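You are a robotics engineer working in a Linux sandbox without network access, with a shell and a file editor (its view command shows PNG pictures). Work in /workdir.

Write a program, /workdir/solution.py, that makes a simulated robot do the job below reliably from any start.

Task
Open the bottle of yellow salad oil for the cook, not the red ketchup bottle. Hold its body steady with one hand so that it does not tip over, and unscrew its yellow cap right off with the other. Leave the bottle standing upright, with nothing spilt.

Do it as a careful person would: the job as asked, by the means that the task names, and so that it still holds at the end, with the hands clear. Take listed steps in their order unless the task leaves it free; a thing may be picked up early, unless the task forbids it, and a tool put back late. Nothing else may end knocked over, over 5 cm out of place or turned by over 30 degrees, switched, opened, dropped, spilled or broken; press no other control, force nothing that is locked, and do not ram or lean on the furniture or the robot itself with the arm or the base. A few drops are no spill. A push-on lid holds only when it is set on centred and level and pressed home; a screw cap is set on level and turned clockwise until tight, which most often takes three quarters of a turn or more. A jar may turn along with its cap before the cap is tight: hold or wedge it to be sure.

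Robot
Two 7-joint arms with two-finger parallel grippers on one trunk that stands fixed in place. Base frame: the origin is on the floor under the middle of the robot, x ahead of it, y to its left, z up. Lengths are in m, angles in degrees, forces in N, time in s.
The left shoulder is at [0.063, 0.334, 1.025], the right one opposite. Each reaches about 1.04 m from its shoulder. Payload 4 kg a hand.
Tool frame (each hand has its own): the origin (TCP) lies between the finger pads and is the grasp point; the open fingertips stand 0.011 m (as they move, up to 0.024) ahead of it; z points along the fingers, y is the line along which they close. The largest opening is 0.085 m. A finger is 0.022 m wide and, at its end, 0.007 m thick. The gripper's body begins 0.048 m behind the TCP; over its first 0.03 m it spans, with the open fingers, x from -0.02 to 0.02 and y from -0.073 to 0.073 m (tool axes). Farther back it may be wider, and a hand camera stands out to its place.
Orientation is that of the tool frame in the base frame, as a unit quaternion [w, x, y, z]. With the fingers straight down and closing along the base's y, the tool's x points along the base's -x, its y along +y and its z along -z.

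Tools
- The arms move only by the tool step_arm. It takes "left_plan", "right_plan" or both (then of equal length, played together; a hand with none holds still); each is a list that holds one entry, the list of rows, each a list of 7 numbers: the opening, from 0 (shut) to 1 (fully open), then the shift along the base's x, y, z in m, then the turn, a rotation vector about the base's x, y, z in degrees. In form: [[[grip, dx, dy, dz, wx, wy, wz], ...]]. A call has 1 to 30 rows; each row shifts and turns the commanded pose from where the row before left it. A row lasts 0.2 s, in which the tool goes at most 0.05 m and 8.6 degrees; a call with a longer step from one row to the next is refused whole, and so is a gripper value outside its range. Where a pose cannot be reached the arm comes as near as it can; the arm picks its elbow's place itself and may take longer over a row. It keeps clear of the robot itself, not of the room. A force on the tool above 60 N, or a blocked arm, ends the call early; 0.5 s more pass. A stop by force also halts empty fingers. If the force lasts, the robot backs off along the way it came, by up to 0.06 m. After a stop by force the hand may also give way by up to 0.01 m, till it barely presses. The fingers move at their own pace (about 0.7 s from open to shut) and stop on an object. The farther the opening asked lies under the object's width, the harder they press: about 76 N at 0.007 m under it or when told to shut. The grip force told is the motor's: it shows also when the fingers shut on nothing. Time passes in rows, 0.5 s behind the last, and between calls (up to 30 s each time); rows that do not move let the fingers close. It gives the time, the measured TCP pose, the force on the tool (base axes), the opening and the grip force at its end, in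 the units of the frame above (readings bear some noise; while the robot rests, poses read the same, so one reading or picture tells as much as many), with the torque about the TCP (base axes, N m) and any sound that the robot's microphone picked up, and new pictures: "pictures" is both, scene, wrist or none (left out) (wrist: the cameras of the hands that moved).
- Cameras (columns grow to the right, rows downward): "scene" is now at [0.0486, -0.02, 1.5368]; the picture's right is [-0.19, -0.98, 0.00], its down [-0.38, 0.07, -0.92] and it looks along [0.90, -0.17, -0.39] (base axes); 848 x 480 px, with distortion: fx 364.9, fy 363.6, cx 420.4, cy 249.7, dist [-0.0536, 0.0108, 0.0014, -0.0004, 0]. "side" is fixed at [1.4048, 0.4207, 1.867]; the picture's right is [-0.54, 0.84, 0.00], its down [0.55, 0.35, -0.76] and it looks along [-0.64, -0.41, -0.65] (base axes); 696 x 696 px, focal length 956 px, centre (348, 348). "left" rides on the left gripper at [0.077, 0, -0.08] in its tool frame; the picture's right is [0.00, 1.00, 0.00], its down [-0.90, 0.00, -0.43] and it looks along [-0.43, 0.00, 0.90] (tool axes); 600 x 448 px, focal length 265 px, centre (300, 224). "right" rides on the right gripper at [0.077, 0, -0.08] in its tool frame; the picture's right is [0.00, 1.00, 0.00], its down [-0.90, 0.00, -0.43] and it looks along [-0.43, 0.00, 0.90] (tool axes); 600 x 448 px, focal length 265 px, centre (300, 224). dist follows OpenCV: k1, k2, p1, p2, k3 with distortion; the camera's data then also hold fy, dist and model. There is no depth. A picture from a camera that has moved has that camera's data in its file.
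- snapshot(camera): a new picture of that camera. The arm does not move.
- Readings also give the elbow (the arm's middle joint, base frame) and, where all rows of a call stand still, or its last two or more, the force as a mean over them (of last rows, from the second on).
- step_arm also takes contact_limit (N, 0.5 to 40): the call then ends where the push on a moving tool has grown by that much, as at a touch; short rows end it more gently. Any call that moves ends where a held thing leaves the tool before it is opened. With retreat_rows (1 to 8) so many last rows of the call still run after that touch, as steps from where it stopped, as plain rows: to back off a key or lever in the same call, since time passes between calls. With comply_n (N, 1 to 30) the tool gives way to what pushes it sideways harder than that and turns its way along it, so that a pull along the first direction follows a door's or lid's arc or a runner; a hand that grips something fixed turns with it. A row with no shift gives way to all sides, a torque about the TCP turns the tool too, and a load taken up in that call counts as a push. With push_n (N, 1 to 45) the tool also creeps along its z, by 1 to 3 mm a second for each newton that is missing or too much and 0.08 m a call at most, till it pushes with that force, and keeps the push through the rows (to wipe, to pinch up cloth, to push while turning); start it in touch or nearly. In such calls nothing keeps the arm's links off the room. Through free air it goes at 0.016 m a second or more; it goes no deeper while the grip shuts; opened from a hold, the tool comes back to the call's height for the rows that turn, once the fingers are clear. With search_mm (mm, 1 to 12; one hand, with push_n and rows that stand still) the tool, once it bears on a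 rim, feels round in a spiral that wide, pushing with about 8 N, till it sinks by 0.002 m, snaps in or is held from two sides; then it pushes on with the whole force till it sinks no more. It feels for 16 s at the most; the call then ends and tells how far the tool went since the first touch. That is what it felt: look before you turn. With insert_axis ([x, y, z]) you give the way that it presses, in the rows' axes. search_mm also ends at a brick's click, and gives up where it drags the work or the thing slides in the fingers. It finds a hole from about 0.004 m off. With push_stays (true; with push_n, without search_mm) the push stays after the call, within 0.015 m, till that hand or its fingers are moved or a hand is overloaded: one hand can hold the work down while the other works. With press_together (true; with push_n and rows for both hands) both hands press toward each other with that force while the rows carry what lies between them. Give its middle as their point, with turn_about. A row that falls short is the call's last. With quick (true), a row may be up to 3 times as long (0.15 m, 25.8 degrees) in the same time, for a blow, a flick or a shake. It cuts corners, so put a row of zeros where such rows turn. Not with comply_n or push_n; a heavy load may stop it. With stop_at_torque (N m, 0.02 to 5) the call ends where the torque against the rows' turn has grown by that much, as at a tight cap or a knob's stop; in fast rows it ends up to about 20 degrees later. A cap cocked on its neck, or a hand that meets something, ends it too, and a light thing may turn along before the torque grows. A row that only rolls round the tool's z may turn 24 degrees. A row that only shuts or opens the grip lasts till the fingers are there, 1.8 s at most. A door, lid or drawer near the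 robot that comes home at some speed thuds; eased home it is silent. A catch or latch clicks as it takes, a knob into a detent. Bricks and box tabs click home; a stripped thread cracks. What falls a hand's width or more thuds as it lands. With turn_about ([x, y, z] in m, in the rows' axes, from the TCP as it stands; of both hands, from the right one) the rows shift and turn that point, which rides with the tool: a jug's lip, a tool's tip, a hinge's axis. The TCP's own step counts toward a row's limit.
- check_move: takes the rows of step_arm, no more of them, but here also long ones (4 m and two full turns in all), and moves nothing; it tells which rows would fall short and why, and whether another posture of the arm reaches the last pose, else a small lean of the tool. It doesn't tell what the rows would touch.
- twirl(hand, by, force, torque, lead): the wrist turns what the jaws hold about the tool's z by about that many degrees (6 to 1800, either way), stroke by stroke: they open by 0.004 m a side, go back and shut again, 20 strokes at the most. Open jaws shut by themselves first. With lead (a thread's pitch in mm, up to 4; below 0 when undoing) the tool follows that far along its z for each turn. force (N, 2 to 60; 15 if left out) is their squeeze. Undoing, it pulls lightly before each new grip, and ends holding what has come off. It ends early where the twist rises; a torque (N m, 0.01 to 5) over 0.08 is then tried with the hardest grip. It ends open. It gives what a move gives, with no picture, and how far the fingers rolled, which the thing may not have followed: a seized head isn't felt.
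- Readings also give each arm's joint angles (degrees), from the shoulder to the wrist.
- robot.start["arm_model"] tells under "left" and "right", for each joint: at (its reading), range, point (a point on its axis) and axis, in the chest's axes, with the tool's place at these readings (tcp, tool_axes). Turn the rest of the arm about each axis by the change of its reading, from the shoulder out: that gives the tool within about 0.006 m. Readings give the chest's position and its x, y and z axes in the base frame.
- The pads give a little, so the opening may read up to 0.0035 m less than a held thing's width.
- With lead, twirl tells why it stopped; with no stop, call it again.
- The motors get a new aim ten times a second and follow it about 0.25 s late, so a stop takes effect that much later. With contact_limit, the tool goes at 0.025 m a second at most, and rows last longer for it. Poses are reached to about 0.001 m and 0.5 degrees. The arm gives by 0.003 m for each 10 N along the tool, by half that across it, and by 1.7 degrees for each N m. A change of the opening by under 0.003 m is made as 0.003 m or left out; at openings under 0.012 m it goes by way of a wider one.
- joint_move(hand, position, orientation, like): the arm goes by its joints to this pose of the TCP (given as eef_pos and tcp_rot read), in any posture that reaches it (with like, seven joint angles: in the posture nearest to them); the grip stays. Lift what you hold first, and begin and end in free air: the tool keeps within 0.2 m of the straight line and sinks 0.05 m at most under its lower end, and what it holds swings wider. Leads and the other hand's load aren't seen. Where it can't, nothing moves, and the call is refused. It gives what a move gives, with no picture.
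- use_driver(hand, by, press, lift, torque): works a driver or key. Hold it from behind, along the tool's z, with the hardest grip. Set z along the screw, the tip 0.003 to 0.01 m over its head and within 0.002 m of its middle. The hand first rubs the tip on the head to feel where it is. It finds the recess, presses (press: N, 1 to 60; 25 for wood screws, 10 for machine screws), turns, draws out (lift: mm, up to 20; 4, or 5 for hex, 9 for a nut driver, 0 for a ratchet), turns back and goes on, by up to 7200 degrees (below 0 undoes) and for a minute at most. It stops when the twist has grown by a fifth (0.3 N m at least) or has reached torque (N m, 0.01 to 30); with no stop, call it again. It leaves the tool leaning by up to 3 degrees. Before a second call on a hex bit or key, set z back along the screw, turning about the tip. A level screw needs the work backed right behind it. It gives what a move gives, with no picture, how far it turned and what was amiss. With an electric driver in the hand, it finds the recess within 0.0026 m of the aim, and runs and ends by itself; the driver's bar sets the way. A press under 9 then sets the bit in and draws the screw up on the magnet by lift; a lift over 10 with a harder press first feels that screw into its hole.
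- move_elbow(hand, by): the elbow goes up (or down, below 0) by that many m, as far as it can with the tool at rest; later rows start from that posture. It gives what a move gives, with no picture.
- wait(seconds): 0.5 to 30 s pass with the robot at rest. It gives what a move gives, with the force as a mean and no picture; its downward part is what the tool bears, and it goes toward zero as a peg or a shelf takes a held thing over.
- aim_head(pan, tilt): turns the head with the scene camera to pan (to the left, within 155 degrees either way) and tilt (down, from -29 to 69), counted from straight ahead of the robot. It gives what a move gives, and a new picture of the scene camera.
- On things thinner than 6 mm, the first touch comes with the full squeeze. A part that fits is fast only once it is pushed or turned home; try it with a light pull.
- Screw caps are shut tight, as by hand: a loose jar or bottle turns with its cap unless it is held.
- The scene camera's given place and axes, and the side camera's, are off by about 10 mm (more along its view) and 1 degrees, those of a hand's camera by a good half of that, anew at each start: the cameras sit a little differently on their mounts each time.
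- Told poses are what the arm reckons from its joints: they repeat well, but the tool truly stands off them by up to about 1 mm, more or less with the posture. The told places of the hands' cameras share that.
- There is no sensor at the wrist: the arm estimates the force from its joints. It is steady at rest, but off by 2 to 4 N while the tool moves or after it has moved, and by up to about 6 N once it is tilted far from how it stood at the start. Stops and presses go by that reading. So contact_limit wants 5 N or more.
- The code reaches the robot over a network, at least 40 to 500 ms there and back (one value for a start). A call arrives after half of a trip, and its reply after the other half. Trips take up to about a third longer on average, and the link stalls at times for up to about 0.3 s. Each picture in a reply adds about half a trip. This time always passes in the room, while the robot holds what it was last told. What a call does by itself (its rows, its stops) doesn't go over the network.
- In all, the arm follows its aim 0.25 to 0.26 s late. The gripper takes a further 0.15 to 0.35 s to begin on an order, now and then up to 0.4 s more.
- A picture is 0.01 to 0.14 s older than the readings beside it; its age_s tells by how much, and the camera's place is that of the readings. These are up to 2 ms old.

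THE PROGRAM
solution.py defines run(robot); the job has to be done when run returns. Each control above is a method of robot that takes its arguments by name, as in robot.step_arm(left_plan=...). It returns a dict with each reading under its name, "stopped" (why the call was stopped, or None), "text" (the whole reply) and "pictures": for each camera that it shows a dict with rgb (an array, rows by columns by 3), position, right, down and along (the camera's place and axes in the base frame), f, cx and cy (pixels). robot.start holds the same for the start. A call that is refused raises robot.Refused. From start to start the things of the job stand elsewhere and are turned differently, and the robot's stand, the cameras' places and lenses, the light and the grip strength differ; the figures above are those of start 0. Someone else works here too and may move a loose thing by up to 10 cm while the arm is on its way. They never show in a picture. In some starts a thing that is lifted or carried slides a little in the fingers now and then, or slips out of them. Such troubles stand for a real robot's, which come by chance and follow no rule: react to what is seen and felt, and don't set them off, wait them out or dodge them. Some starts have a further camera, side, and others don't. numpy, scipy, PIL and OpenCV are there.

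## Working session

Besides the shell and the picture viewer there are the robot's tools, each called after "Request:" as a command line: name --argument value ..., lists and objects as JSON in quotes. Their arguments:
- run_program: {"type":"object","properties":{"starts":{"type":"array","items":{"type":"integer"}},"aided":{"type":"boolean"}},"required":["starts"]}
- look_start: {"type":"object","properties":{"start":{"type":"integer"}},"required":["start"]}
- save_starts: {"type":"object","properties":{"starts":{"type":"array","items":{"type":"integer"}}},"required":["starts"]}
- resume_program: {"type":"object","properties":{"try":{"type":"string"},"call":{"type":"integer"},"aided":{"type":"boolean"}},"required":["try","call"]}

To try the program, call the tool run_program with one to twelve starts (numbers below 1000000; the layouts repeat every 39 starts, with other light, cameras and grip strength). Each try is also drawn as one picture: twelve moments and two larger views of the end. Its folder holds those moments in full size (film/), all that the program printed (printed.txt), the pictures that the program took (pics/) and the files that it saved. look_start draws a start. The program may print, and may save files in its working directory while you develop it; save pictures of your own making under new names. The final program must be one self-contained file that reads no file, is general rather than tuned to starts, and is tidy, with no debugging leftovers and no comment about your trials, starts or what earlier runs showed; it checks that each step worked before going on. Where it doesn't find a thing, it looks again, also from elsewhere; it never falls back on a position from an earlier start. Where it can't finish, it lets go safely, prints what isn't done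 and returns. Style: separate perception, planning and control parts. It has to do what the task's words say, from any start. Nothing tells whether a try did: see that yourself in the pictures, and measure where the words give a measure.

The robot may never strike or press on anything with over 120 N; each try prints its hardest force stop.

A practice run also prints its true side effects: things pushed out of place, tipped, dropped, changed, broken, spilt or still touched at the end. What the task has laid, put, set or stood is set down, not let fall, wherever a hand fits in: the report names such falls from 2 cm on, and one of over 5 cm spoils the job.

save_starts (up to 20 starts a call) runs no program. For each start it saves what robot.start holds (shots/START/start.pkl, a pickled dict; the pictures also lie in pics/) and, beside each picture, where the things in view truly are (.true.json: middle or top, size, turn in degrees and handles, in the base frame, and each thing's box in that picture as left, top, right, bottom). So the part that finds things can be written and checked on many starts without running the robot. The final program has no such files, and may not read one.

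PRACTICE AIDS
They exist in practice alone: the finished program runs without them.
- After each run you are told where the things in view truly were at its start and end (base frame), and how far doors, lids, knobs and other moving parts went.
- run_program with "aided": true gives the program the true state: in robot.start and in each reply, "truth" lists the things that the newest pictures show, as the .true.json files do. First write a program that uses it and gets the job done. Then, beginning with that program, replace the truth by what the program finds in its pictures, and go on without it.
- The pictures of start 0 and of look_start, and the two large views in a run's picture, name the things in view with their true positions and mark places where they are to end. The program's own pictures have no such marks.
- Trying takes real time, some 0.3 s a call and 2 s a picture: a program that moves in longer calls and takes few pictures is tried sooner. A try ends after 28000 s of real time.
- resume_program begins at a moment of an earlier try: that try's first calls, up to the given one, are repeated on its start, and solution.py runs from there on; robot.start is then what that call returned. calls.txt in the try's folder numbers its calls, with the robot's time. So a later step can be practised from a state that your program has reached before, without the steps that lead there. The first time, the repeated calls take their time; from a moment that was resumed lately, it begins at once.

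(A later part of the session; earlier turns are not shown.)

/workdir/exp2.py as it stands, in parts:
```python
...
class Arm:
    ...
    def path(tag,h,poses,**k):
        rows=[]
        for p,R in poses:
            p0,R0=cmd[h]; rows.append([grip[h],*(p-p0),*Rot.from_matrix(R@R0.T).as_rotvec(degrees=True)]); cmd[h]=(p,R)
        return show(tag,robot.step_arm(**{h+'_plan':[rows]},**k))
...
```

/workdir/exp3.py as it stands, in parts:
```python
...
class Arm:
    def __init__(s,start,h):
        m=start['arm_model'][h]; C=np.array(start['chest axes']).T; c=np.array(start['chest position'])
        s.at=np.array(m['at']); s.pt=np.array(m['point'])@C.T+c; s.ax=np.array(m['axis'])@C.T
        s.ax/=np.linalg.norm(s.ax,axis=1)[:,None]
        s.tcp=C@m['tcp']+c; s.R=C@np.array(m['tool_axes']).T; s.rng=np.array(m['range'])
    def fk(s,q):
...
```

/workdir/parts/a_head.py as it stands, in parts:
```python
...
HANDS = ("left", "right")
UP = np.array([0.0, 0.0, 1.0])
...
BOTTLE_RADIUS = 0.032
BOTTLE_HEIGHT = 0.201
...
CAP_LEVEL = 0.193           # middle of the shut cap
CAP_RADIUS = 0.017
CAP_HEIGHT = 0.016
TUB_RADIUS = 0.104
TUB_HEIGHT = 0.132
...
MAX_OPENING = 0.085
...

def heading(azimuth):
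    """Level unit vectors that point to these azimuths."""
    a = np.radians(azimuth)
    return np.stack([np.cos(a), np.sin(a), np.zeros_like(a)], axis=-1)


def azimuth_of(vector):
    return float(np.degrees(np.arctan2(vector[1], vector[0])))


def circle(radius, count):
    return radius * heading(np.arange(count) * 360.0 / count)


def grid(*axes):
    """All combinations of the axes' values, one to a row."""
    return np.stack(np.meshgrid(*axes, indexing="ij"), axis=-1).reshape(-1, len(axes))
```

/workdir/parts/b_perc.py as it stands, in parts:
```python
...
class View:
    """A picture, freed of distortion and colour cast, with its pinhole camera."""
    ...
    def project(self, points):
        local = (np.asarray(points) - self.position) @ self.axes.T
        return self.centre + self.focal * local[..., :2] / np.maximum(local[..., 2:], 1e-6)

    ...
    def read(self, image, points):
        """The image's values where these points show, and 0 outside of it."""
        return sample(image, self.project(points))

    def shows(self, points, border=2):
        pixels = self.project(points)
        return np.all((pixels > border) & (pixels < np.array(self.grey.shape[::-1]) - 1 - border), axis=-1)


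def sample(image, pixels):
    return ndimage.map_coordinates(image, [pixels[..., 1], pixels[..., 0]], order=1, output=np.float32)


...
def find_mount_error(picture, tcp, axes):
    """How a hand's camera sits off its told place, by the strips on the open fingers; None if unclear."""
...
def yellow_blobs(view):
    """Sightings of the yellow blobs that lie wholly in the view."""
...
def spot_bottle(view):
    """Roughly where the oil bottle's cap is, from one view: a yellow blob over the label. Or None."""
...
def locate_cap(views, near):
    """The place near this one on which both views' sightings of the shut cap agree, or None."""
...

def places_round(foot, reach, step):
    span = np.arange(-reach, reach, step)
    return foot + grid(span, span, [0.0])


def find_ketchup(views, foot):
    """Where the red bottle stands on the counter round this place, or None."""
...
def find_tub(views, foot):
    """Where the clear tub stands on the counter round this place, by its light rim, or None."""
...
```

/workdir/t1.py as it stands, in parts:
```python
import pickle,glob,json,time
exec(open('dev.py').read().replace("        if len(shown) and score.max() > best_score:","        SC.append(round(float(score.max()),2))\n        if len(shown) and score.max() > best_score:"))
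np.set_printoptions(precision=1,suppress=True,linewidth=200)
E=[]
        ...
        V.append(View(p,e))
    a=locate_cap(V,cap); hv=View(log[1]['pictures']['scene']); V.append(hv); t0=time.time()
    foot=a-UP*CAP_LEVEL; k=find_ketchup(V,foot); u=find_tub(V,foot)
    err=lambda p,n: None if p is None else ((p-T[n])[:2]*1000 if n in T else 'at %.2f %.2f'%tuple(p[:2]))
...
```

```bash
cd /workdir; python3 - <<'E'
s=open('parts/b_perc.py').read()
s=s[:s.index("def places_round")]+'''SEARCH_SPAN = np.linspace(-0.6, 0.6, 241)
SEARCH_GRID = grid(SEARCH_SPAN, SEARCH_SPAN, [0.0])


def ketchup_evidence(view, places):
    """Positive where a bottle that stood there would have a red shoulder and cap."""
    rings = np.concatenate([circle(BOTTLE_RADIUS - 0.002, 10) + UP * 0.13, circle(CAP_RADIUS - 0.002, 10) + UP * 0.198])
    red = cv2.GaussianBlur(np.clip(view.red / 0.3, 0, 1), (0, 0), 2)
    return view.read(red, places[:, None] + rings).mean(axis=1) ** 2


def tub_evidence(view, places):
    """Positive where thin light lines run along the rim of a clear tub that stood there."""
    light = np.sqrt(view.grey)
    xx, xy, yy = (ndimage.gaussian_filter(light, 1.6, order=order) for order in ((0, 2), (1, 1), (2, 0)))
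    strength = np.hypot(xx - yy, 2 * xy) + 0.004
    rims = places[:, None] + circle(TUB_RADIUS, 36) + UP * TUB_HEIGHT
    pixels = view.project(rims)
    run = np.roll(pixels, 1, axis=1) - np.roll(pixels, -1, axis=1)
    twice = 2 * np.arctan2(run[..., 1], run[..., 0])
    aligned = sample((xx - yy) / strength, pixels) * np.cos(twice) + sample(2 * xy / strength, pixels) * np.sin(twice)
    return np.maximum(((np.maximum(aligned, 0) ** 3 - 0.35) * view.shows(rims)).mean(axis=1), -0.05)


def find_on_counter(evidence, enough, hand_views, head_view, foot):
    """The place on the counter round foot with the most evidence over all views, or None."""
    places = foot + SEARCH_GRID
    from_head = evidence(head_view, places).reshape(len(SEARCH_SPAN), -1)
    # The head's camera is not calibrated, so its evidence also counts for places nearby.
    from_head = 0.9 * ndimage.maximum_filter(from_head, 13) + 0.1 * from_head
    total = from_head.ravel() + sum(evidence(view, places) for view in hand_views)
    return places[total.argmax()] if total.max() > enough else None


def find_neighbours(hand_views, head_view, foot):
    """Where the ketchup bottle and the tub stand; None for one that isn't seen."""
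    return (find_on_counter(ketchup_evidence, 0.6, hand_views, head_view, foot),
            find_on_counter(tub_evidence, 0.15, hand_views, head_view, foot))


'''
open('parts/b_perc.py','w').write(s)
s=open('t1.py').read()
s=s.replace('''"        if len(shown) and score.max() > best_score:","        SC.append(round(float(score.max()),2))\\n        if len(shown) and score.max() > best_score:"''','''"    return places[total.argmax()] if","    SC.append((round(float(total.max()),2),round(float(total[np.linalg.norm(places-places[total.argmax()],axis=1)>.15].max()),2)))\\n    return places[total.argmax()] if"''')
s=s.replace("V.append(hv); ","").replace("k=find_ketchup(V,foot); u=find_tub(V,foot)","k,u=find_neighbours(V,hv,foot)")
open('t1.py','w').write(s)
E
cat parts/a_head.py parts/b_perc.py > dev.py; python3 t1.py
```

```text
head err mean [-12.2   0.1   9.7  81.3] sd [15.4 11.  11.9  6.5] min [-44.4 -20.8 -13.6  66. ] max [21.1 38.9 30.2 91.5]
11 [-1.  -0.2  0.1] ket [-4.  -8.2] tub at 0.82 -0.63 [(1.67, 0.48), (1.05, 0.09)] [0. 0.] 1.4
12 [-0.  -0.7  1.6] ket at 0.96 0.03 tub [-0.   1.3] [(1.68, 0.52), (1.43, 0.06)] [ 81.5 -61.3] 1.5
16 [-0.8 -0.3 -0.3] ket at 1.01 -0.03 tub at 0.88 -0.60 [(1.64, 0.53), (1.23, 0.07)] [0. 0.] 1.4
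2/ [ 1.2  0.1 -3. ] ket [0.2 1.1] tub at 0.88 -0.53 [(2.53, 0.48), (0.36, 0.06)] [0. 0.] 1.3
24 [ 0.9  0.  -0.2] ket [ 0.9 -4. ] tub [ 4.9 -1. ] [(2.34, 0.37), (0.75, 0.1)] [ 53.1 -34.3] 1.4
29 [-0.9  1.   0.6] ket [-0.9  0. ] tub [ 1.1 -3. ] [(2.02, 0.49), (0.27, 0.08)] [ 49.6 -48.3] 1.3
3/ [ 2.3  1.  -3.7] ket [ 1.3 -0. ] tub at 0.89 -0.34 [(2.4, 0.47), (0.32, 0.03)] [0. 0.] 1.4
31 [ 1.2  0.9 -2.5] ket [-1.8 -0.1] tub at 0.81 -0.54 [(2.47, 0.64), (0.7, 0.07)] [0. 0.] 1.4
33 [-1.1 -0.3 -0.3] ket [-3.1 -0.3] tub at 0.75 0.57 [(2.33, 0.4), (0.62, 0.05)] [0. 0.] 1.3
35 [ 0.1 -0.6 -1.8] ket at 0.90 0.48 tub None [(2.07, 0.42), (0.04, 0.04)] [0. 0.] 1.3
37 [-4.5 -0.2  2.7] ket at 0.93 0.02 tub [-5.5 -0.2] [(1.6, 0.49), (0.87, 0.14)] [ 84.3 -57.4] 1.4
8/ [0.6 0.6 0.3] ket [-1.4 -0.4] tub at 0.91 -0.45 [(2.53, 0.51), (0.82, 0.08)] [0. 0.] 1.3
```

Request:
run_program --starts '[39,40,43,44,45,46,48,49,52,53,54,56]' --aided true

```text
start 39: the program ran to its end; ended at 15 s after 5 calls; force stops 0; side effects: none; picture: runs/006_start39/film.png
truly, at the start (base frame, m): salad oil bottle middle [0.933, -0.082, 0.979], turned 0.0 degrees
truly, at the end (base frame, m): salad oil bottle middle [0.933, -0.082, 0.979], turned 0.0 degrees; lid middle [0.933, -0.082, 1.073], turned 0.0 degrees; lid middle [0.951, 0.342, 1.073], turned -84.0 degrees; clear round tub middle [0.945, -0.35, 0.946], turned -84.0 degrees; ketchup bottle middle [0.951, 0.342, 0.979], turned -84.0 degrees
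right None 6.9 [5.0, 24.2, -1.4, 63.5, -21.3, 46.5, 29.4] [ 0.23 -0.32  1.41]
left None 13.5 [15.0, 31.4, -0.1, 51.6, -21.5, 51.3, 28.7] [0.27 0.28 1.38]

start 40: the program ran to its end; ended at 15 s after 5 calls; force stops 0; side effects: none; picture: runs/006_start40/film.png
truly, at the start (base frame, m): salad oil bottle middle [0.913, -0.213, 0.979], turned -85.0 degrees
truly, at the end (base frame, m): salad oil bottle middle [0.913, -0.213, 0.979], turned -85.0 degrees; lid middle [0.913, -0.213, 1.073], turned -85.0 degrees; lid middle [0.953, 0.117, 1.073], turned -87.0 degrees; ketchup bottle middle [0.953, 0.117, 0.979], turned -87.0 degrees; clear round tub middle [0.906, -0.446, 0.946], turned -87.0 degrees
right None 6.7 [-3.4, 17.5, -0.3, 73.2, -23.9, 44.3, 32.2] [ 0.19 -0.34  1.43]
left None 13.1 [20.0, 32.4, -1.3, 50.1, -22.6, 52.5, 30.9] [0.27 0.26 1.38]

start 43: the program ran to its end; ended at 17 s after 5 calls; force stops 0; side effects: none; picture: runs/006_start43/film.png
truly, at the start (base frame, m): salad oil bottle middle [0.748, -0.034, 0.979], turned 133.0 degrees
truly, at the end (base frame, m): salad oil bottle middle [0.748, -0.034, 0.979], turned 133.0 degrees; lid middle [0.748, -0.034, 1.073], turned 133.0 degrees; lid middle [0.905, 0.256, 1.073], turned -88.0 degrees; ketchup bottle middle [0.905, 0.256, 0.979], turned -88.0 degrees
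right None 7.2 [22.3, 0.4, 7.9, 93.9, -18.7, 38.3, 24.5] [ 0.07 -0.33  1.45]
left None 14.3 [22.9, 4.6, 4.2, 89.5, -19.9, 38.8, 25.9] [0.09 0.32 1.44]

start 44: the program ran to its end; ended at 17 s after 5 calls; force stops 0; side effects: none; picture: runs/006_start44/film.png
truly, at the start (base frame, m): salad oil bottle middle [0.723, -0.214, 0.979], turned -129.0 degrees; lid middle [0.723, -0.214, 1.073], turned -129.0 degrees
truly, at the end (base frame, m): salad oil bottle middle [0.723, -0.214, 0.979], turned -129.0 degrees; lid middle [0.723, -0.214, 1.073], turned -129.0 degrees; lid middle [0.957, 0.102, 1.073], turned -88.0 degrees
right None 7.2 [1.4, -9.9, 1.6, 103.2, -18.8, 39.3, 25.3] [-0.01 -0.34  1.44]
left None 13.9 [29.3, 16.3, -1.0, 74.8, -20.5, 42.5, 27.8] [0.17 0.28 1.43]

start 45: the program ran to its end; ended at 16 s after 5 calls; force stops 0; side effects: none; picture: runs/006_start45/film.png
truly, at the start (base frame, m): salad oil bottle middle [0.904, -0.033, 0.979], turned 171.0 degrees
truly, at the end (base frame, m): salad oil bottle middle [0.904, -0.033, 0.979], turned 171.0 degrees; lid middle [0.904, -0.033, 1.073], turned 171.0 degrees
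right None 6.8 [8.3, 22.1, -1.8, 66.6, -21.1, 45.3, 28.8] [ 0.22 -0.31  1.41]
left None 13.6 [13.4, 25.8, -0.4, 60.9, -21.3, 47.2, 28.5] [0.24 0.29 1.4 ]

start 46: the program ran to its end; ended at 17 s after 5 calls; force stops 0; side effects: none; picture: runs/006_start46/film.png
truly, at the start (base frame, m): salad oil bottle middle [0.91, -0.006, 0.979], turned -76.0 degrees
truly, at the end (base frame, m): salad oil bottle middle [0.91, -0.006, 0.979], turned -76.0 degrees; lid middle [0.91, -0.006, 1.073], turned -76.0 degrees; lid middle [0.977, 0.153, 1.073], turned -86.0 degrees; ketchup bottle middle [0.977, 0.153, 0.979], turned -86.0 degrees
right None 7.0 [9.9, 24.4, -1.8, 63.2, -21.0, 46.4, 28.7] [ 0.23 -0.3   1.41]
left None 14.0 [11.1, 25.0, -1.1, 62.3, -21.1, 46.5, 28.4] [0.23 0.3  1.41]

start 48: the program ran to its end; ended at 14 s after 5 calls; force stops 0; side effects: none; picture: runs/006_start48/film.png
truly, at the start (base frame, m): salad oil bottle middle [0.918, -0.22, 0.979], turned 136.0 degrees
truly, at the end (base frame, m): salad oil bottle middle [0.918, -0.22, 0.979], turned 136.0 degrees; lid middle [0.918, -0.22, 1.073], turned 136.0 degrees; lid middle [0.917, 0.151, 1.073], turned -95.0 degrees; ketchup bottle middle [0.917, 0.151, 0.979], turned -95.0 degrees; clear round tub middle [0.847, -0.566, 0.946], turned -95.0 degrees
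right None 6.2 [-3.7, 18.1, 0.5, 72.4, -25.2, 44.8, 33.6] [ 0.19 -0.34  1.42]
left None 12.4 [20.2, 32.8, -0.5, 49.3, -23.5, 53.3, 31.3] [0.27 0.26 1.38]

start 49: the program ran to its end; ended at 15 s after 5 calls; force stops 0; side effects: none; picture: runs/006_start49/film.png
truly, at the start (base frame, m): salad oil bottle middle [0.78, -0.184, 0.979], turned -123.0 degrees
truly, at the end (base frame, m): salad oil bottle middle [0.78, -0.184, 0.979], turned -123.0 degrees; lid middle [0.78, -0.184, 1.073], turned -123.0 degrees; lid middle [0.927, 0.11, 1.073], turned -90.0 degrees; ketchup bottle middle [0.927, 0.11, 0.979], turned -90.0 degrees
right None 6.8 [19.3, -1.5, 18.0, 95.7, -20.9, 39.2, 28.5] [ 0.05 -0.34  1.44]
left None 13.1 [24.8, 20.2, -1.8, 69.4, -20.4, 43.9, 27.9] [0.19 0.27 1.42]

start 52: the program ran to its end; ended at 16 s after 5 calls; force stops 0; side effects: none; picture: runs/006_start52/film.png
truly, at the start (base frame, m): salad oil bottle middle [0.807, -0.038, 0.979], turned 167.0 degrees
truly, at the end (base frame, m): salad oil bottle middle [0.807, -0.038, 0.979], turned 167.0 degrees; lid middle [0.807, -0.038, 1.073], turned 167.0 degrees
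right None 7.0 [14.2, 8.2, 2.6, 85.3, -21.6, 40.0, 28.3] [ 0.12 -0.32  1.44]
left None 13.9 [17.3, 12.7, 0.6, 79.7, -21.3, 41.1, 28.1] [0.15 0.31 1.43]

start 53: the program ran to its end; ended at 17 s after 5 calls; force stops 0; side effects: none; picture: runs/006_start53/film.png
truly, at the start (base frame, m): salad oil bottle middle [0.689, -0.072, 0.979], turned 84.0 degrees; lid middle [0.689, -0.072, 1.073], turned 84.0 degrees
truly, at the end (base frame, m): salad oil bottle middle [0.689, -0.072, 0.979], turned 84.0 degrees; lid middle [0.689, -0.072, 1.073], turned 84.0 degrees
right None 7.4 [14.8, -9.3, -0.3, 102.8, -13.7, 37.7, 18.1] [-0.01 -0.35  1.44]
left None 14.4 [31.2, -0.2, 6.3, 94.5, -16.3, 37.5, 21.4] [0.06 0.33 1.45]

start 54: the program ran to its end; ended at 16 s after 5 calls; force stops 0; side effects: none; picture: runs/006_start54/film.png
truly, at the start (base frame, m): salad oil bottle middle [0.847, -0.066, 0.979], turned 107.0 degrees
truly, at the end (base frame, m): salad oil bottle middle [0.847, -0.066, 0.979], turned 107.0 degrees; lid middle [0.847, -0.066, 1.073], turned 107.0 degrees; lid middle [0.837, 0.233, 1.073], turned -90.0 degrees; ketchup bottle middle [0.837, 0.233, 0.979], turned -90.0 degrees
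right None 6.5 [7.4, 12.3, -1.6, 80.3, -21.8, 40.9, 29.5] [ 0.15 -0.32  1.44]
left None 13.5 [16.0, 19.8, -1.7, 70.0, -20.4, 43.8, 27.7] [0.2  0.3  1.42]

start 56: the program ran to its end; ended at 15 s after 5 calls; force stops 0; side effects: none; picture: runs/006_start56/film.png
truly, at the start (base frame, m): salad oil bottle middle [0.851, 0.042, 0.979], turned 23.0 degrees
truly, at the end (base frame, m): salad oil bottle middle [0.851, 0.042, 0.979], turned 23.0 degrees; lid middle [0.839, 0.192, 1.073], turned -95.0 degrees; lid middle [0.851, 0.042, 1.073], turned 23.0 degrees; ketchup bottle middle [0.839, 0.192, 0.979], turned -95.0 degrees
right None 6.6 [14.2, 18.9, -1.7, 71.4, -20.9, 43.6, 28.5] [ 0.19 -0.3   1.42]
left None 13.5 [10.9, 13.9, 1.0, 78.2, -22.6, 41.5, 29.7] [0.16 0.32 1.43]
```

```bash
cd /workdir; python3 - <<'E'
s=open('parts/b_perc.py').read()
s=s.replace("ketchup_evidence, 0.6,","ketchup_evidence, 0.8,").replace("tub_evidence, 0.15,","tub_evidence, 0.2,")
s=s.replace('''SEARCH_SPAN = np''','''def track_cap(view, expected, spread):
    """The cap's place from one view and its expected place, which is sure to within spread. Or None."""
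    best, best_misfit = None, 2.5
    for sighting in yellow_blobs(view):
        fit = least_squares(lambda place: np.append(sighting.misfit(place), (place - expected) / spread),
                            expected, x_scale=0.01)
        misfit = np.sqrt(np.mean(fit.fun ** 2)) + 0.7 * (not sighting.cap_shaped)
        if misfit < best_misfit:
            best, best_misfit = fit.x, misfit
    return best


def shows_cap_at(views, place):
    """Whether a cap's closed top shows at this place; the ring that stays on the neck is open."""
    top = place + circle(0.4 * CAP_RADIUS, 8) + UP * CAP_HEIGHT / 2
    return any(np.all(view.read(view.yellow, top) > 0.15) for view in views)


SEARCH_SPAN = np''')
s+='''def bareness(views, places):
    """The share of the ground round each place that looks like bare, light counter in some view."""
    ground = places[:, None] + np.concatenate([circle(0.02, 6), circle(0.045, 12)])
    bare = [(view.read(view.grey, ground) > 0.45 * np.percentile(view.grey, 90)) for view in views]
    return np.any(bare, axis=0).mean(axis=1)


@dataclass
class Scene:
    """What the planner knows: where things stand on the counter, and spots where the cap could go."""
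    cap: np.ndarray
    foot: np.ndarray
    ketchup: np.ndarray | None
    tub: np.ndarray | None
    spots: np.ndarray
    bare: np.ndarray


def read_scene(hand_views, head_view, near):
    """The scene round the shut oil bottle, or None if the hands' views don't show that."""
    cap = locate_cap(hand_views, near)
    if cap is None:
        return None
    foot = cap - UP * CAP_LEVEL
    aside = np.array([0.10, 0.125, 0.15, 0.18])
    spots = foot + grid([-0.05, 0.0, 0.04], np.append(aside, -aside), [0.0])
    return Scene(cap, foot, *find_neighbours(hand_views, head_view, foot), spots, bareness(hand_views, spots))


'''
open('parts/b_perc.py','w').write(s)
E
cat > parts/c_plan.py <<'E'
# ======================================================================================
# Planning
#
# A pose is [x, y, z, azimuth, pitch] of a hand whose fingers close level and whose camera is on top.
# A path is a list of poses joined by straight lines. Candidates lie along an array's first axis.
# ======================================================================================

BODY_LEVEL = 0.06                            # where the bottle is held, over the counter
BODY_IN_HAND = np.array([0.0, 0.0, 0.002])   # the bottle's axis, in the holding hand's tool frame
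BODY_STAND_OFF = np.array([0.0, 0.0, 0.10])
CAP_IN_HAND = np.array([-0.003, 0.0, 0.009])  # low and far out on the pads, so that they clear the neck
CAP_STAND_OFF = np.array([-0.015, 0.0, 0.07])
CAP_OPENING = 0.054                          # lets the fingers swing round the cap
CAP_LIFT = 0.03
LEAST_GAP = 0.003
NO_WAY = 1e4


def tool_axes(poses):
    """The tool's x, y and z axes, as columns."""
    ahead, pitch = heading(poses[..., 3]), np.radians(poses[..., 4:])
    x, z = ahead * np.sin(pitch) + UP * np.cos(pitch), ahead * np.cos(pitch) - UP * np.sin(pitch)
    return np.stack([x, np.cross(z, x), z], axis=-1)


def pose_with(point, azimuth, pitch, in_hand=np.zeros(3)):
    """The pose in which the point lies at this place of the tool frame."""
    pose = np.stack(np.broadcast_arrays(*np.moveaxis(point, -1, 0), azimuth, pitch), axis=-1).astype(float)
    pose[..., :3] -= tool_axes(pose) @ in_hand
    return pose


def shifted(pose, shift):
    return pose_with(pose[..., :3] + shift, pose[..., 3], pose[..., 4])


def paths_through(*poses):
    return np.stack(np.broadcast_arrays(*poses), axis=-2)


def subdivide(paths, steps):
    """The poses along paths, so many on each leg, without the first one."""
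    legs = [np.linspace(paths[..., i, :], paths[..., i + 1, :], count + 1, axis=-2)[..., 1:, :]
            for i, count in enumerate(steps)]
    return np.concatenate(legs, axis=-2)


# Ways from one pose to another: the share of the level and of the vertical move that is done at the
# way's corner, and how far the hand is drawn back there.
DETOURS = np.array([(0.5, 0.5, 0), (0.5, 0.5, 0.07), (1, 0.35, 0.06), (1, 0, 0), (0, 1, 0), (0.2, 0.9, 0.05),
                    (0.8, 0.7, 0.14)])


def corner(start, end, detour):
    level, vertical, back = DETOURS[detour].T
    pose = start + (end - start) * np.stack([level, level, vertical, level, vertical], axis=-1)
    return shifted(pose, -back[:, None] * heading(pose[:, 3]))


class Arm:
    """An arm's kinematics and its rough shape, as balls."""

    def __init__(self, start, hand):
        model = start["arm_model"][hand]
        origin, chest = np.array(start["chest position"]), np.array(start["chest axes"])
        self.rest = np.array(model["at"])
        self.limits = np.array(model["range"])
        self.points = origin + np.array(model["point"]) @ chest
        self.axes = np.array(model["axis"]) @ chest
        self.axes /= np.linalg.norm(self.axes, axis=1, keepdims=True)
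        self.tcp = origin + np.array(model["tcp"]) @ chest
        self.tool = Rotation.from_matrix((np.array(model["tool_axes"]) @ chest).T).as_matrix()
        self.shoulder = self.points[1]

    def frames(self, joints):
        """For rows of joint angles: the joints' points and axes, the TCP and the tool's axes."""
        turn, shift = np.tile(np.eye(3), (len(joints), 1, 1)), np.zeros((len(joints), 3))
        points, axes = [], []
        for point, axis, angle in zip(self.points, self.axes, np.radians(joints - self.rest).T[..., None, None]):
            points.append(turn @ point + shift)
            axes.append(turn @ axis)
            skew = np.cross(np.eye(3), axis)
            turn = turn @ (np.eye(3) + np.sin(angle) * skew + (1 - np.cos(angle)) * (skew @ skew))
            shift = points[-1] - turn @ point
        return np.stack(points, axis=1), np.stack(axes, axis=1), turn @ self.tcp + shift, turn @ self.tool

    def follow(self, joints, poses, mobility=np.ones(7)):
        """The joint angles along rows of poses, by least joint motion as the robot goes, and the worst miss."""
        joints = np.tile(joints, (len(poses), 1)).astype(float)
        track, miss = [], np.zeros(len(poses))
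        for pose in np.moveaxis(poses, 1, 0):
            goal = tool_axes(pose)
            for _ in range(3):
                points, axes, tcp, tool = self.frames(joints)
                error = np.hstack([pose[:, :3] - tcp, 0.5 * np.cross(tool, goal, axis=1).sum(axis=2)])
                effect = np.concatenate([np.cross(axes, tcp[:, None] - points), axes], axis=2) * mobility[:, None]
                step = effect @ np.linalg.solve(effect.transpose(0, 2, 1) @ effect + 1e-4 * np.eye(6), error[..., None])
                joints = np.clip(joints + np.clip(np.degrees(step[..., 0]), -25, 25), *self.limits.T)
            miss = np.maximum(miss, np.linalg.norm(error * [1, 1, 1, 0.2, 0.2, 0.2], axis=1))
            track.append(joints)
        return np.stack(track, axis=1), miss

    def elbow_up_posture(self, pose):
        """Joint angles that reach the pose with the elbow on top and the wrist near the middle of its range."""
        ahead = np.array([0.0, 10, 0, 85, 0, 40, 0])
        _, _, tcp, tool = (part[0] for part in self.frames(ahead[None]))
        start = pose_with(tcp, azimuth_of(tool[:, 2]), -np.degrees(np.arcsin(tool[2, 2])))
        poses = subdivide(paths_through(start, pose), [16])
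        return self.follow(ahead, poses[None], mobility=np.array([1, 1, 0, 1, 1, 1, 1]))[0][0, -1]

    def balls(self, joints, opening=MAX_OPENING):
        """Centres, for rows of joint angles, and radii. The first two balls are the fingertips."""
        half = opening / 2
        pairs = [(0, half + 0.004, 0.006, 0.012), (0, half + 0.008, -0.015, 0.012), (0, half + 0.015, -0.038, 0.018),
                 (0, 0.054, -0.063, 0.02), (0, 0.035, -0.088, 0.022), (0.06, 0.025, -0.155, 0.024)]
        singles = [(0, 0, -0.068, 0.024), (0.08, 0, -0.087, 0.024), (0.045, 0, -0.10, 0.018), (0, 0, -0.11, 0.04)]
        singles += [(0, 0, z, 0.047) for z in np.linspace(-0.15, -0.31, 5)]
        hand = np.array([(x, side * y, z, r) for x, y, z, r in pairs for side in (1, -1)] + singles)
        points, _, tcp, tool = self.frames(joints)
        forearm = np.linspace(points[:, 5], points[:, 3], 7, axis=1)[:, 1:]
        upper_arm = np.linspace(points[:, 3], points[:, 1], 7, axis=1)[:, 1:-1]
        centres = np.hstack([tcp[:, None] + hand[:, :3] @ tool.transpose(0, 2, 1), forearm, upper_arm])
        return centres, np.concatenate([hand[:, 3], np.linspace(0.047, 0.062, 6), np.full(5, 0.055)])


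def cylinder_gap(centres, foot, radius, height):
    """The distance from an upright cylinder; negative inside."""
    aside = np.linalg.norm(centres[..., :2] - foot[:2], axis=-1) - radius
    above = centres[..., 2] - foot[2] - height
    return np.hypot(np.maximum(aside, 0), np.maximum(above, 0)) + np.minimum(np.maximum(aside, above), 0)


def bottle_gap(centres, foot):
    tiers = ((BOTTLE_RADIUS, 0.15), (0.025, 0.17), (CAP_RADIUS, BOTTLE_HEIGHT))
    return np.min([cylinder_gap(centres, foot, *tier) for tier in tiers], axis=0)


def shortfall(values, wanted, unit):
    """A cost for each row, which grows as its values drop under the wanted one."""
    lack = (np.maximum(wanted - values, 0) / unit) ** 2
    return lack.max(axis=1) + lack.mean(axis=1)


@dataclass
class Motion:
    hand: str
    path: np.ndarray
    cost: float
    end_joints: np.ndarray

    @property
    def possible(self):
        return self.cost < NO_WAY


class Planner:
    """Plays candidate paths through on the arms' models and takes the one with most room."""

    def __init__(self, start):
        self.arms = {hand: Arm(start, hand) for hand in HANDS}

    def lookout(self, hand, cap, spread=32.0, height=0.15):
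        """A pose over the bottles' tops from which a hand sees the oil bottle and what stands round it."""
        azimuth = azimuth_of(cap) + (spread if hand == "right" else -spread)
        back = max(0.2, np.linalg.norm((cap - self.arms[hand].shoulder)[:2]) - 0.75)
        return pose_with(cap - back * heading(azimuth) + UP * height, azimuth, 40.0)

    def bearing(self, hand, place):
        return azimuth_of(place - self.arms[hand].shoulder)

    def rank(self, hand, joints, scene, paths, steps, bias=0.0, opening=MAX_OPENING, at_bottle=()):
        """Motions along the paths, best first. On the legs at_bottle the fingers are round the oil bottle."""
        arm, poses = self.arms[hand], subdivide(paths, steps)
        track, miss = arm.follow(joints[hand], poses)
        centres, radii = arm.balls(track.reshape(-1, 7), opening)
        centres = centres.reshape(*track.shape[:2], -1, 3).astype(np.float32)
        others, other_radii = self.arms[other(hand)].balls(joints[other(hand)][None])
        other_gap = np.full(centres.shape[:3], np.inf, np.float32)
        for centre, radius in zip(others[0].astype(np.float32), other_radii):
            other_gap = np.minimum(other_gap, np.linalg.norm(centres - centre, axis=-1) - radius)
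        counter_gap = centres[..., 2] - scene.foot[2]
        counter_gap[..., :4] = np.inf
        oil_gap = bottle_gap(centres, scene.foot)
        oil_gap[:, np.isin(np.repeat(np.arange(len(steps)), steps), at_bottle)] = np.inf
        gaps = [(other_gap, 0.035), (counter_gap, 0.02), (oil_gap, 0.02),
                (cylinder_gap(centres, np.zeros(3), 0.06, 1.6), 0.03)]
        if scene.ketchup is not None:
            gaps.append((bottle_gap(centres, scene.ketchup), 0.035))
        if scene.tub is not None:
            gaps.append((cylinder_gap(centres, scene.tub, TUB_RADIUS, TUB_HEIGHT), 0.03))

        cost = bias + NO_WAY * (miss > 0.004)
        for gap, wanted in gaps:
            gap = (gap - radii).min(axis=2)
            cost = cost + shortfall(gap, wanted, 0.007) + NO_WAY * (gap.min(axis=1) < LEAST_GAP)
        # Furniture may stand at the sides, so the arm stays in the lane from the shoulders to the bottle.
        ahead = np.clip(centres[..., 0] / scene.foot[0], 0, 1) ** 2
        lane_gap = 0.47 - 0.22 * ahead - np.abs(centres[..., 1] - ahead * scene.foot[1]) - radii
        cost += shortfall(lane_gap.min(axis=2), 0.0, 0.02)
        play = np.minimum(track - arm.limits[:, 0], arm.limits[:, 1] - track).min(axis=2)
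        cost += shortfall(play, 22.0, 6.0) + shortfall(-np.abs(np.diff(track, axis=1)).max(axis=2), -22.0, 10.0)
        return [Motion(hand, paths[i], float(cost[i]), track[i, -1]) for i in np.argsort(cost)]

    def travel(self, hand, joints, scene, start, end, opening=MAX_OPENING):
        """A way through free air."""
        detours = np.arange(len(DETOURS))
        paths = paths_through(start, corner(start, end, detours), end)
        return self.rank(hand, joints, scene, paths, [8, 8], 0.05 * detours, opening)[0]

    def holds(self, hand, joints, scene, start):
        """Ways to the bottle's body: start, corner, stand-off, grip."""
        swing, pitch, detours = grid(np.arange(-50, 51, 10), [8, 18], np.arange(len(DETOURS))).T
        body, azimuth = scene.foot + UP * BODY_LEVEL, self.bearing(hand, scene.foot) + swing
        stand_off = pose_with(body, azimuth, pitch, BODY_STAND_OFF)
        grip = pose_with(body, azimuth, pitch, BODY_IN_HAND)
        paths = paths_through(start, corner(start, stand_off, detours), stand_off, grip)
        bias = ((azimuth - azimuth_of(body)) / 60) ** 2 + (swing / 60) ** 2 + 0.05 * detours
        return self.rank(hand, joints, scene, paths, [7, 7, 4], bias, at_bottle=[2])

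    def strokes(self, hand, joints, scene, start):
        """The way to the cap and a stroke round it: start, stand-off, the stroke's first and last pose."""
        swing, sweep, pitch = grid(np.arange(-30, 31, 10), [24, 36, 48, 60], [12, 18, 24, 30, 36, 44]).T
        first = self.bearing(hand, scene.cap) + swing - sweep / 2
        paths = paths_through(start, pose_with(scene.cap, first, pitch, CAP_STAND_OFF),
                              pose_with(scene.cap, first, pitch, CAP_IN_HAND),
                              pose_with(scene.cap, first + sweep, pitch, CAP_IN_HAND))
        bias = (60 / sweep) ** 2 + ((pitch - 33) / 12) ** 2 + (swing / 60) ** 2
        return self.rank(hand, joints, scene, paths, [8, 2, 10], bias, CAP_OPENING, at_bottle=[1, 2])[0]

    def hold(self, joints, scene, poses):
        """The hold, by either hand, that costs least together with the strokes it leaves to the other."""
        options = []
        for hand in HANDS:
            by_grip = {}
            for motion in self.holds(hand, joints, scene, poses[hand]):
                by_grip.setdefault(round(motion.path[-1, 3] / 20), motion)
            for motion in [motion for motion in by_grip.values() if motion.possible][:3]:
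                strokes = self.strokes(other(hand), {**joints, hand: motion.end_joints}, scene, poses[other(hand)])
                options.append(replace(motion, cost=motion.cost + strokes.cost))
        return min((motion for motion in options if motion.possible), key=lambda motion: motion.cost, default=None)

    def set_down(self, hand, joints, scene, start):
        """The way of the loose cap to a spot on the counter: start, over the spot, on it."""
        index, swing = grid(np.arange(len(scene.spots)), np.arange(-30, 31, 15)).T
        spots = scene.spots[index]
        down = pose_with(spots + UP * CAP_HEIGHT * 0.75, self.bearing(hand, scene.foot) + swing,
                         max(start[4], 26.0), CAP_IN_HAND)
        over = shifted(down, UP * (start[2] - down[:, 2:3]))
        offset = spots - scene.foot
        bias = (offset[:, 0] / 0.035) ** 2 + (offset[:, 1] / 0.15) ** 2 + (swing / 40) ** 2 + 8 * (1 - scene.bare[index])
        return self.rank(hand, joints, scene, paths_through(start, over, down), [8, 8], bias, CAP_OPENING)[0]


E
python3 - <<'E'
s=open('/workdir/parts/a_head.py').read()
s=s.replace('''def heading(''','''def other(hand):
    return "left" if hand == "right" else "right"


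def heading(''')
open('/workdir/parts/a_head.py','w').write(s)
E
sed -i 's/The first two balls are the fingertips/The first four balls are the finger pads/' parts/c_plan.py
cat parts/a_head.py parts/b_perc.py parts/c_plan.py > dev.py
cat > t4.py <<'E'
import pickle,glob,json,time,os
from dev import *
np.set_printoptions(precision=1,suppress=True,linewidth=200)
S={}
for f in sorted(glob.glob('runs/00[56]_*/log.pkl')):
    log=pickle.load(open(f,'rb')); T={t['name']:np.array(t['centre']) for r in log for t in r['truth']}; cap=np.array([*T['salad oil bottle'][:2],1.073])
    V=[]
    for h,r in zip(HANDS,log[2:]):
        p=r['pictures'][h]
        e=find_mount_error(p,np.array(log[1][h+'_eef_pos']),Rotation.from_quat(log[1][h+'_tcp_rot'],scalar_first=True).as_matrix())
        if e is None: print(f,h,'no calib'); e=np.zeros(6)
        V.append(View(p,e))
    near=spot_bottle(View(log[0]['pictures']['scene']))
    sc=read_scene(V,View(log[1]['pictures']['scene']),near)
    err=lambda p,n: None if p is None else ((p-T[n])[:2]*1000 if n in T else 'at %.2f %.2f'%tuple(p[:2]))
    n=int(f.split('start')[1].split('/')[0])
    if '006' in f: print(n,(sc.cap-cap)*1000,'ket',err(sc.ketchup,'ketchup bottle'),'tub',err(sc.tub,'clear round tub'),[(track_cap(v,sc.cap,np.array([.1,.1,.0005]))-sc.cap)*1000 for v in V])
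    st={k:v for k,v in log[0].items() if k!='pictures'}
    S[n]=(st,vars(sc))
pickle.dump(S,open('scenes.pkl','wb'))
E
cat > t5.py <<'E'
import pickle,time,sys
from dev import *
np.set_printoptions(precision=2,suppress=True,linewidth=200)
def whole(st,sc):
    P=Planner(st); poses={h:P.lookout(h,sc.cap) for h in HANDS}; J={h:P.arms[h].elbow_up_posture(poses[h]) for h in HANDS}; t0=time.time()
    m=P.hold(J,sc,poses)
    if m is None: return None,'NO PLAN'
    J0=dict(J);J[m.hand]=m.end_joints; t=other(m.hand); s=P.strokes(t,J,sc,poses[t]); J[t]=s.end_joints
    up=shifted(s.path[-1],UP*CAP_LIFT); d=P.set_down(t,J,sc,up); d2=P.set_down(t,{**J,m.hand:J0[m.hand]},sc,up)
    return (m.cost-s.cost,s.cost,d.cost,d2.cost),f"hold {m.hand[0]} {m.path[-1,3:].round()} c{m.cost-s.cost:.1f} | turn {s.path[2,3]:.0f}..{s.path[3,3]:.0f} p{s.path[3,4]:.0f} c{s.cost:.1f} | down {(d.path[-1,:2]-sc.foot[:2])} az{d.path[-1,3]:.0f} c{d.cost:.1f} / {(d2.path[-1,:2]-sc.foot[:2])} {d2.cost:.1f} {time.time()-t0:.1f}s"
if __name__=='__main__':
  for n,(st,sc) in pickle.load(open('scenes.pkl','rb')).items():
    sc=Scene(**sc); print(n,sc.foot[:2],whole(st,sc)[1])
E
python3 t4.py; python3 t5.py
```

```text
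39 [-0.3 -0.7  1. ] ket [1.7 0.3] tub [2.7 2.3] [array([0.2, 0. , 0. ]), array([-0.2, -0.1, -0. ])]
40 [ 0.2 -2.3  0.6] ket [ 0.2 -2.3] tub [2.2 0.7] [array([ 0.4, -0.1,  0.1]), array([-0.5, -0.1, -0. ])]
43 [-1.6 -0.   0.3] ket [-8.6 -5. ] tub at 0.88 -0.46 [array([-0.5,  0.1, -0. ]), array([ 0.5,  0.2, -0. ])]
44 [-1.  -0.5  1.8] ket at 0.94 0.09 tub at 0.90 -0.47 [array([ 1.6, -0.9,  0.1]), array([-2.1, -0.1, -0. ])]
45 [-1.  -1.2  0.1] ket at 1.10 0.31 tub at 0.95 -0.41 [array([ 1.1, -0.4, -0. ]), array([-1. , -0.2, -0. ])]
46 [-1.7  0.1 -1.1] ket [-3.7  1.1] tub at 0.94 -0.39 [array([ 0.3, -0.1,  0. ]), array([-0.2, -0. , -0. ])]
48 [-1.4 -1.3 -0.9] ket [-5.4 -7.3] tub [-0.4 -0.3] [array([-0.4,  0.2,  0. ]), array([ 0.4,  0.1, -0. ])]
49 [-2.4 -1.5  2.8] ket [-4.4 -5.5] tub at 0.85 -0.47 [array([ 1. , -0.5,  0. ]), array([-1.1, -0.1, -0. ])]
52 [-0.3 -0.7 -0.6] ket None tub at 0.91 -0.43 [array([ 0., -0.,  0.]), array([-0.1, -0. , -0. ])]
53 [0.2 0.7 0.4] ket None tub at 0.85 -0.49 [array([ 0.8, -0.3,  0. ]), array([-0.8, -0.1, -0. ])]
54 [-0.2  0.7 -0.6] ket [-0.2 -3.3] tub at 0.88 -0.49 [array([-0.8,  0.3,  0. ]), array([ 0.8,  0.1, -0. ])]
56 [-0.9 -0.8 -0.8] ket [-3.9 -0.8] tub at 0.86 -0.53 [array([-0.1, -0. , -0. ]), array([ 0.1,  0.1, -0. ])]
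11 [ 0.77 -0.3 ] hold l [-32.   8.] c0.1 | turn -41..7 p36 c2.0 | down [-0.   -0.18] az-27 c3.1 / [-0.   -0.15] 2.4 1.6s
12 [ 0.78 -0.36] hold l [-34.   8.] c0.1 | turn -46..2 p36 c1.9 | down [0.04 0.18] az-32 c10.2 / [-0.01  0.12] 2.1 1.6s
16 [ 0.73 -0.37] hold l [-36.   8.] c0.1 | turn -57..-9 p44 c3.2 | down [0.04 0.18] az-33 c6.0 / [-0.   -0.15] 4.9 1.6s
2 [0.9  0.04] hold l [20. 18.] c7.2 | turn 6..42 p36 c6.1 | down [-0.01 -0.18] az24 c2.4 / [-0.01 -0.1 ] 1.5 1.5s
24 [0.74 0.01] hold l [14. 18.] c0.9 | turn -7..41 p44 c4.3 | down [ 0.04 -0.18] az12 c6.0 / [-0.  -0.1] 1.2 1.6s
29 [0.7 0. ] hold l [-7. 18.] c0.8 | turn -26..22 p44 c4.9 | down [-0.   -0.18] az13 c2.8 / [-0.  -0.1] 1.3 1.6s
3 [0.84 0.23] hold l [43.  8.] c1.5 | turn 18..54 p24 c4.8 | down [ 0.03 -0.18] az36 c8.0 / [-0.01 -0.1 ] 1.2 1.6s
31 [ 1.   -0.04] hold l [-2.  8.] c0.7 | turn 5..29 p24 c9.1 | down [-0.01 -0.18] az2 c2.6 / [-0.01 -0.1 ] 1.8 1.6s
33 [0.63 0.  ] hold r [-19.  18.] c2.0 | turn -38..-2 p44 c4.3 | down [-0.    0.18] az-15 c2.4 / [-0.   0.1] 1.4 1.6s
35 [0.73 0.3 ] hold r [24.  8.] c0.1 | turn -27..21 p36 c1.8 | down [-0.    0.18] az27 c3.2 / [-0.01  0.1 ] 1.3 1.5s
37 [ 0.74 -0.4 ] hold l [-37.   8.] c0.1 | turn -60..-12 p44 c3.2 | down [0.04 0.18] az-36 c6.1 / [-0.    0.12] 4.3 1.6s
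8 [0.95 0.12] hold r [7. 8.] c0.1 | turn -44..16 p30 c2.5 | down [-0.06  0.18] az16 c6.4 / [-0.01  0.1 ] 4.8 1.6s
39 [ 0.93 -0.08] hold l [-16.   8.] c0.1 | turn -8..40 p36 c2.0 | down [-0.06 -0.13] az1 c27.8 / [-0.06 -0.1 ] 2.9 1.6s
40 [ 0.91 -0.22] hold l [-23.   8.] c0.1 | turn -22..38 p36 c1.2 | down [-0.01  0.18] az8 c10032.7 / [-0.    0.15] 2.3 1.6s
43 [ 0.75 -0.03] hold l [-18.   8.] c0.1 | turn -26..34 p36 c1.4 | down [-0.01 -0.18] az9 c2.3 / [-0.01 -0.1 ] 1.4 1.5s
44 [ 0.72 -0.21] hold l [-30.   8.] c0.1 | turn -34..14 p36 c2.3 | down [-0.01 -0.18] az-20 c5.0 / [-0.01 -0.15] 2.7 1.6s
45 [ 0.9  -0.03] hold l [-14.   8.] c0.1 | turn -4..44 p36 c1.8 | down [-0.01 -0.15] az20 c1.7 / [-0.01 -0.1 ] 1.2 1.5s
46 [ 0.91 -0.01] hold l [-12.   8.] c0.1 | turn -3..45 p36 c2.1 | down [-0.01 -0.15] az21 c2.0 / [-0.01 -0.1 ] 1.5 1.6s
48 [ 0.92 -0.22] hold l [-23.   8.] c0.1 | turn -23..37 p36 c1.2 | down [-0.06 -0.15] az-8 c5.0 / [-0.01 -0.1 ] 1.3 1.4s
49 [ 0.78 -0.19] hold l [-26.   8.] c0.1 | turn -32..16 p36 c1.9 | down [-0.06 -0.15] az-3 c4.8 / [-0.01 -0.1 ] 1.6 1.6s
52 [ 0.81 -0.04] hold l [-17.   8.] c0.1 | turn -28..32 p36 c1.3 | down [-0.01 -0.15] az22 c2.1 / [-0.01 -0.1 ] 1.3 1.6s
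53 [ 0.69 -0.07] hold l [ 7. 18.] c0.9 | turn -21..27 p44 c4.6 | down [-0.   -0.18] az8 c2.5 / [-0.  -0.1] 1.8 1.6s
54 [ 0.85 -0.07] hold l [-17.   8.] c0.1 | turn -22..38 p36 c1.2 | down [-0.01 -0.15] az18 c2.4 / [-0.01 -0.1 ] 1.3 1.7s
56 [0.85 0.04] hold l [-0.  8.] c0.1 | turn -4..56 p36 c1.2 | down [-0.   -0.15] az26 c1.5 / [-0.  -0.1] 1.0 1.7s
```

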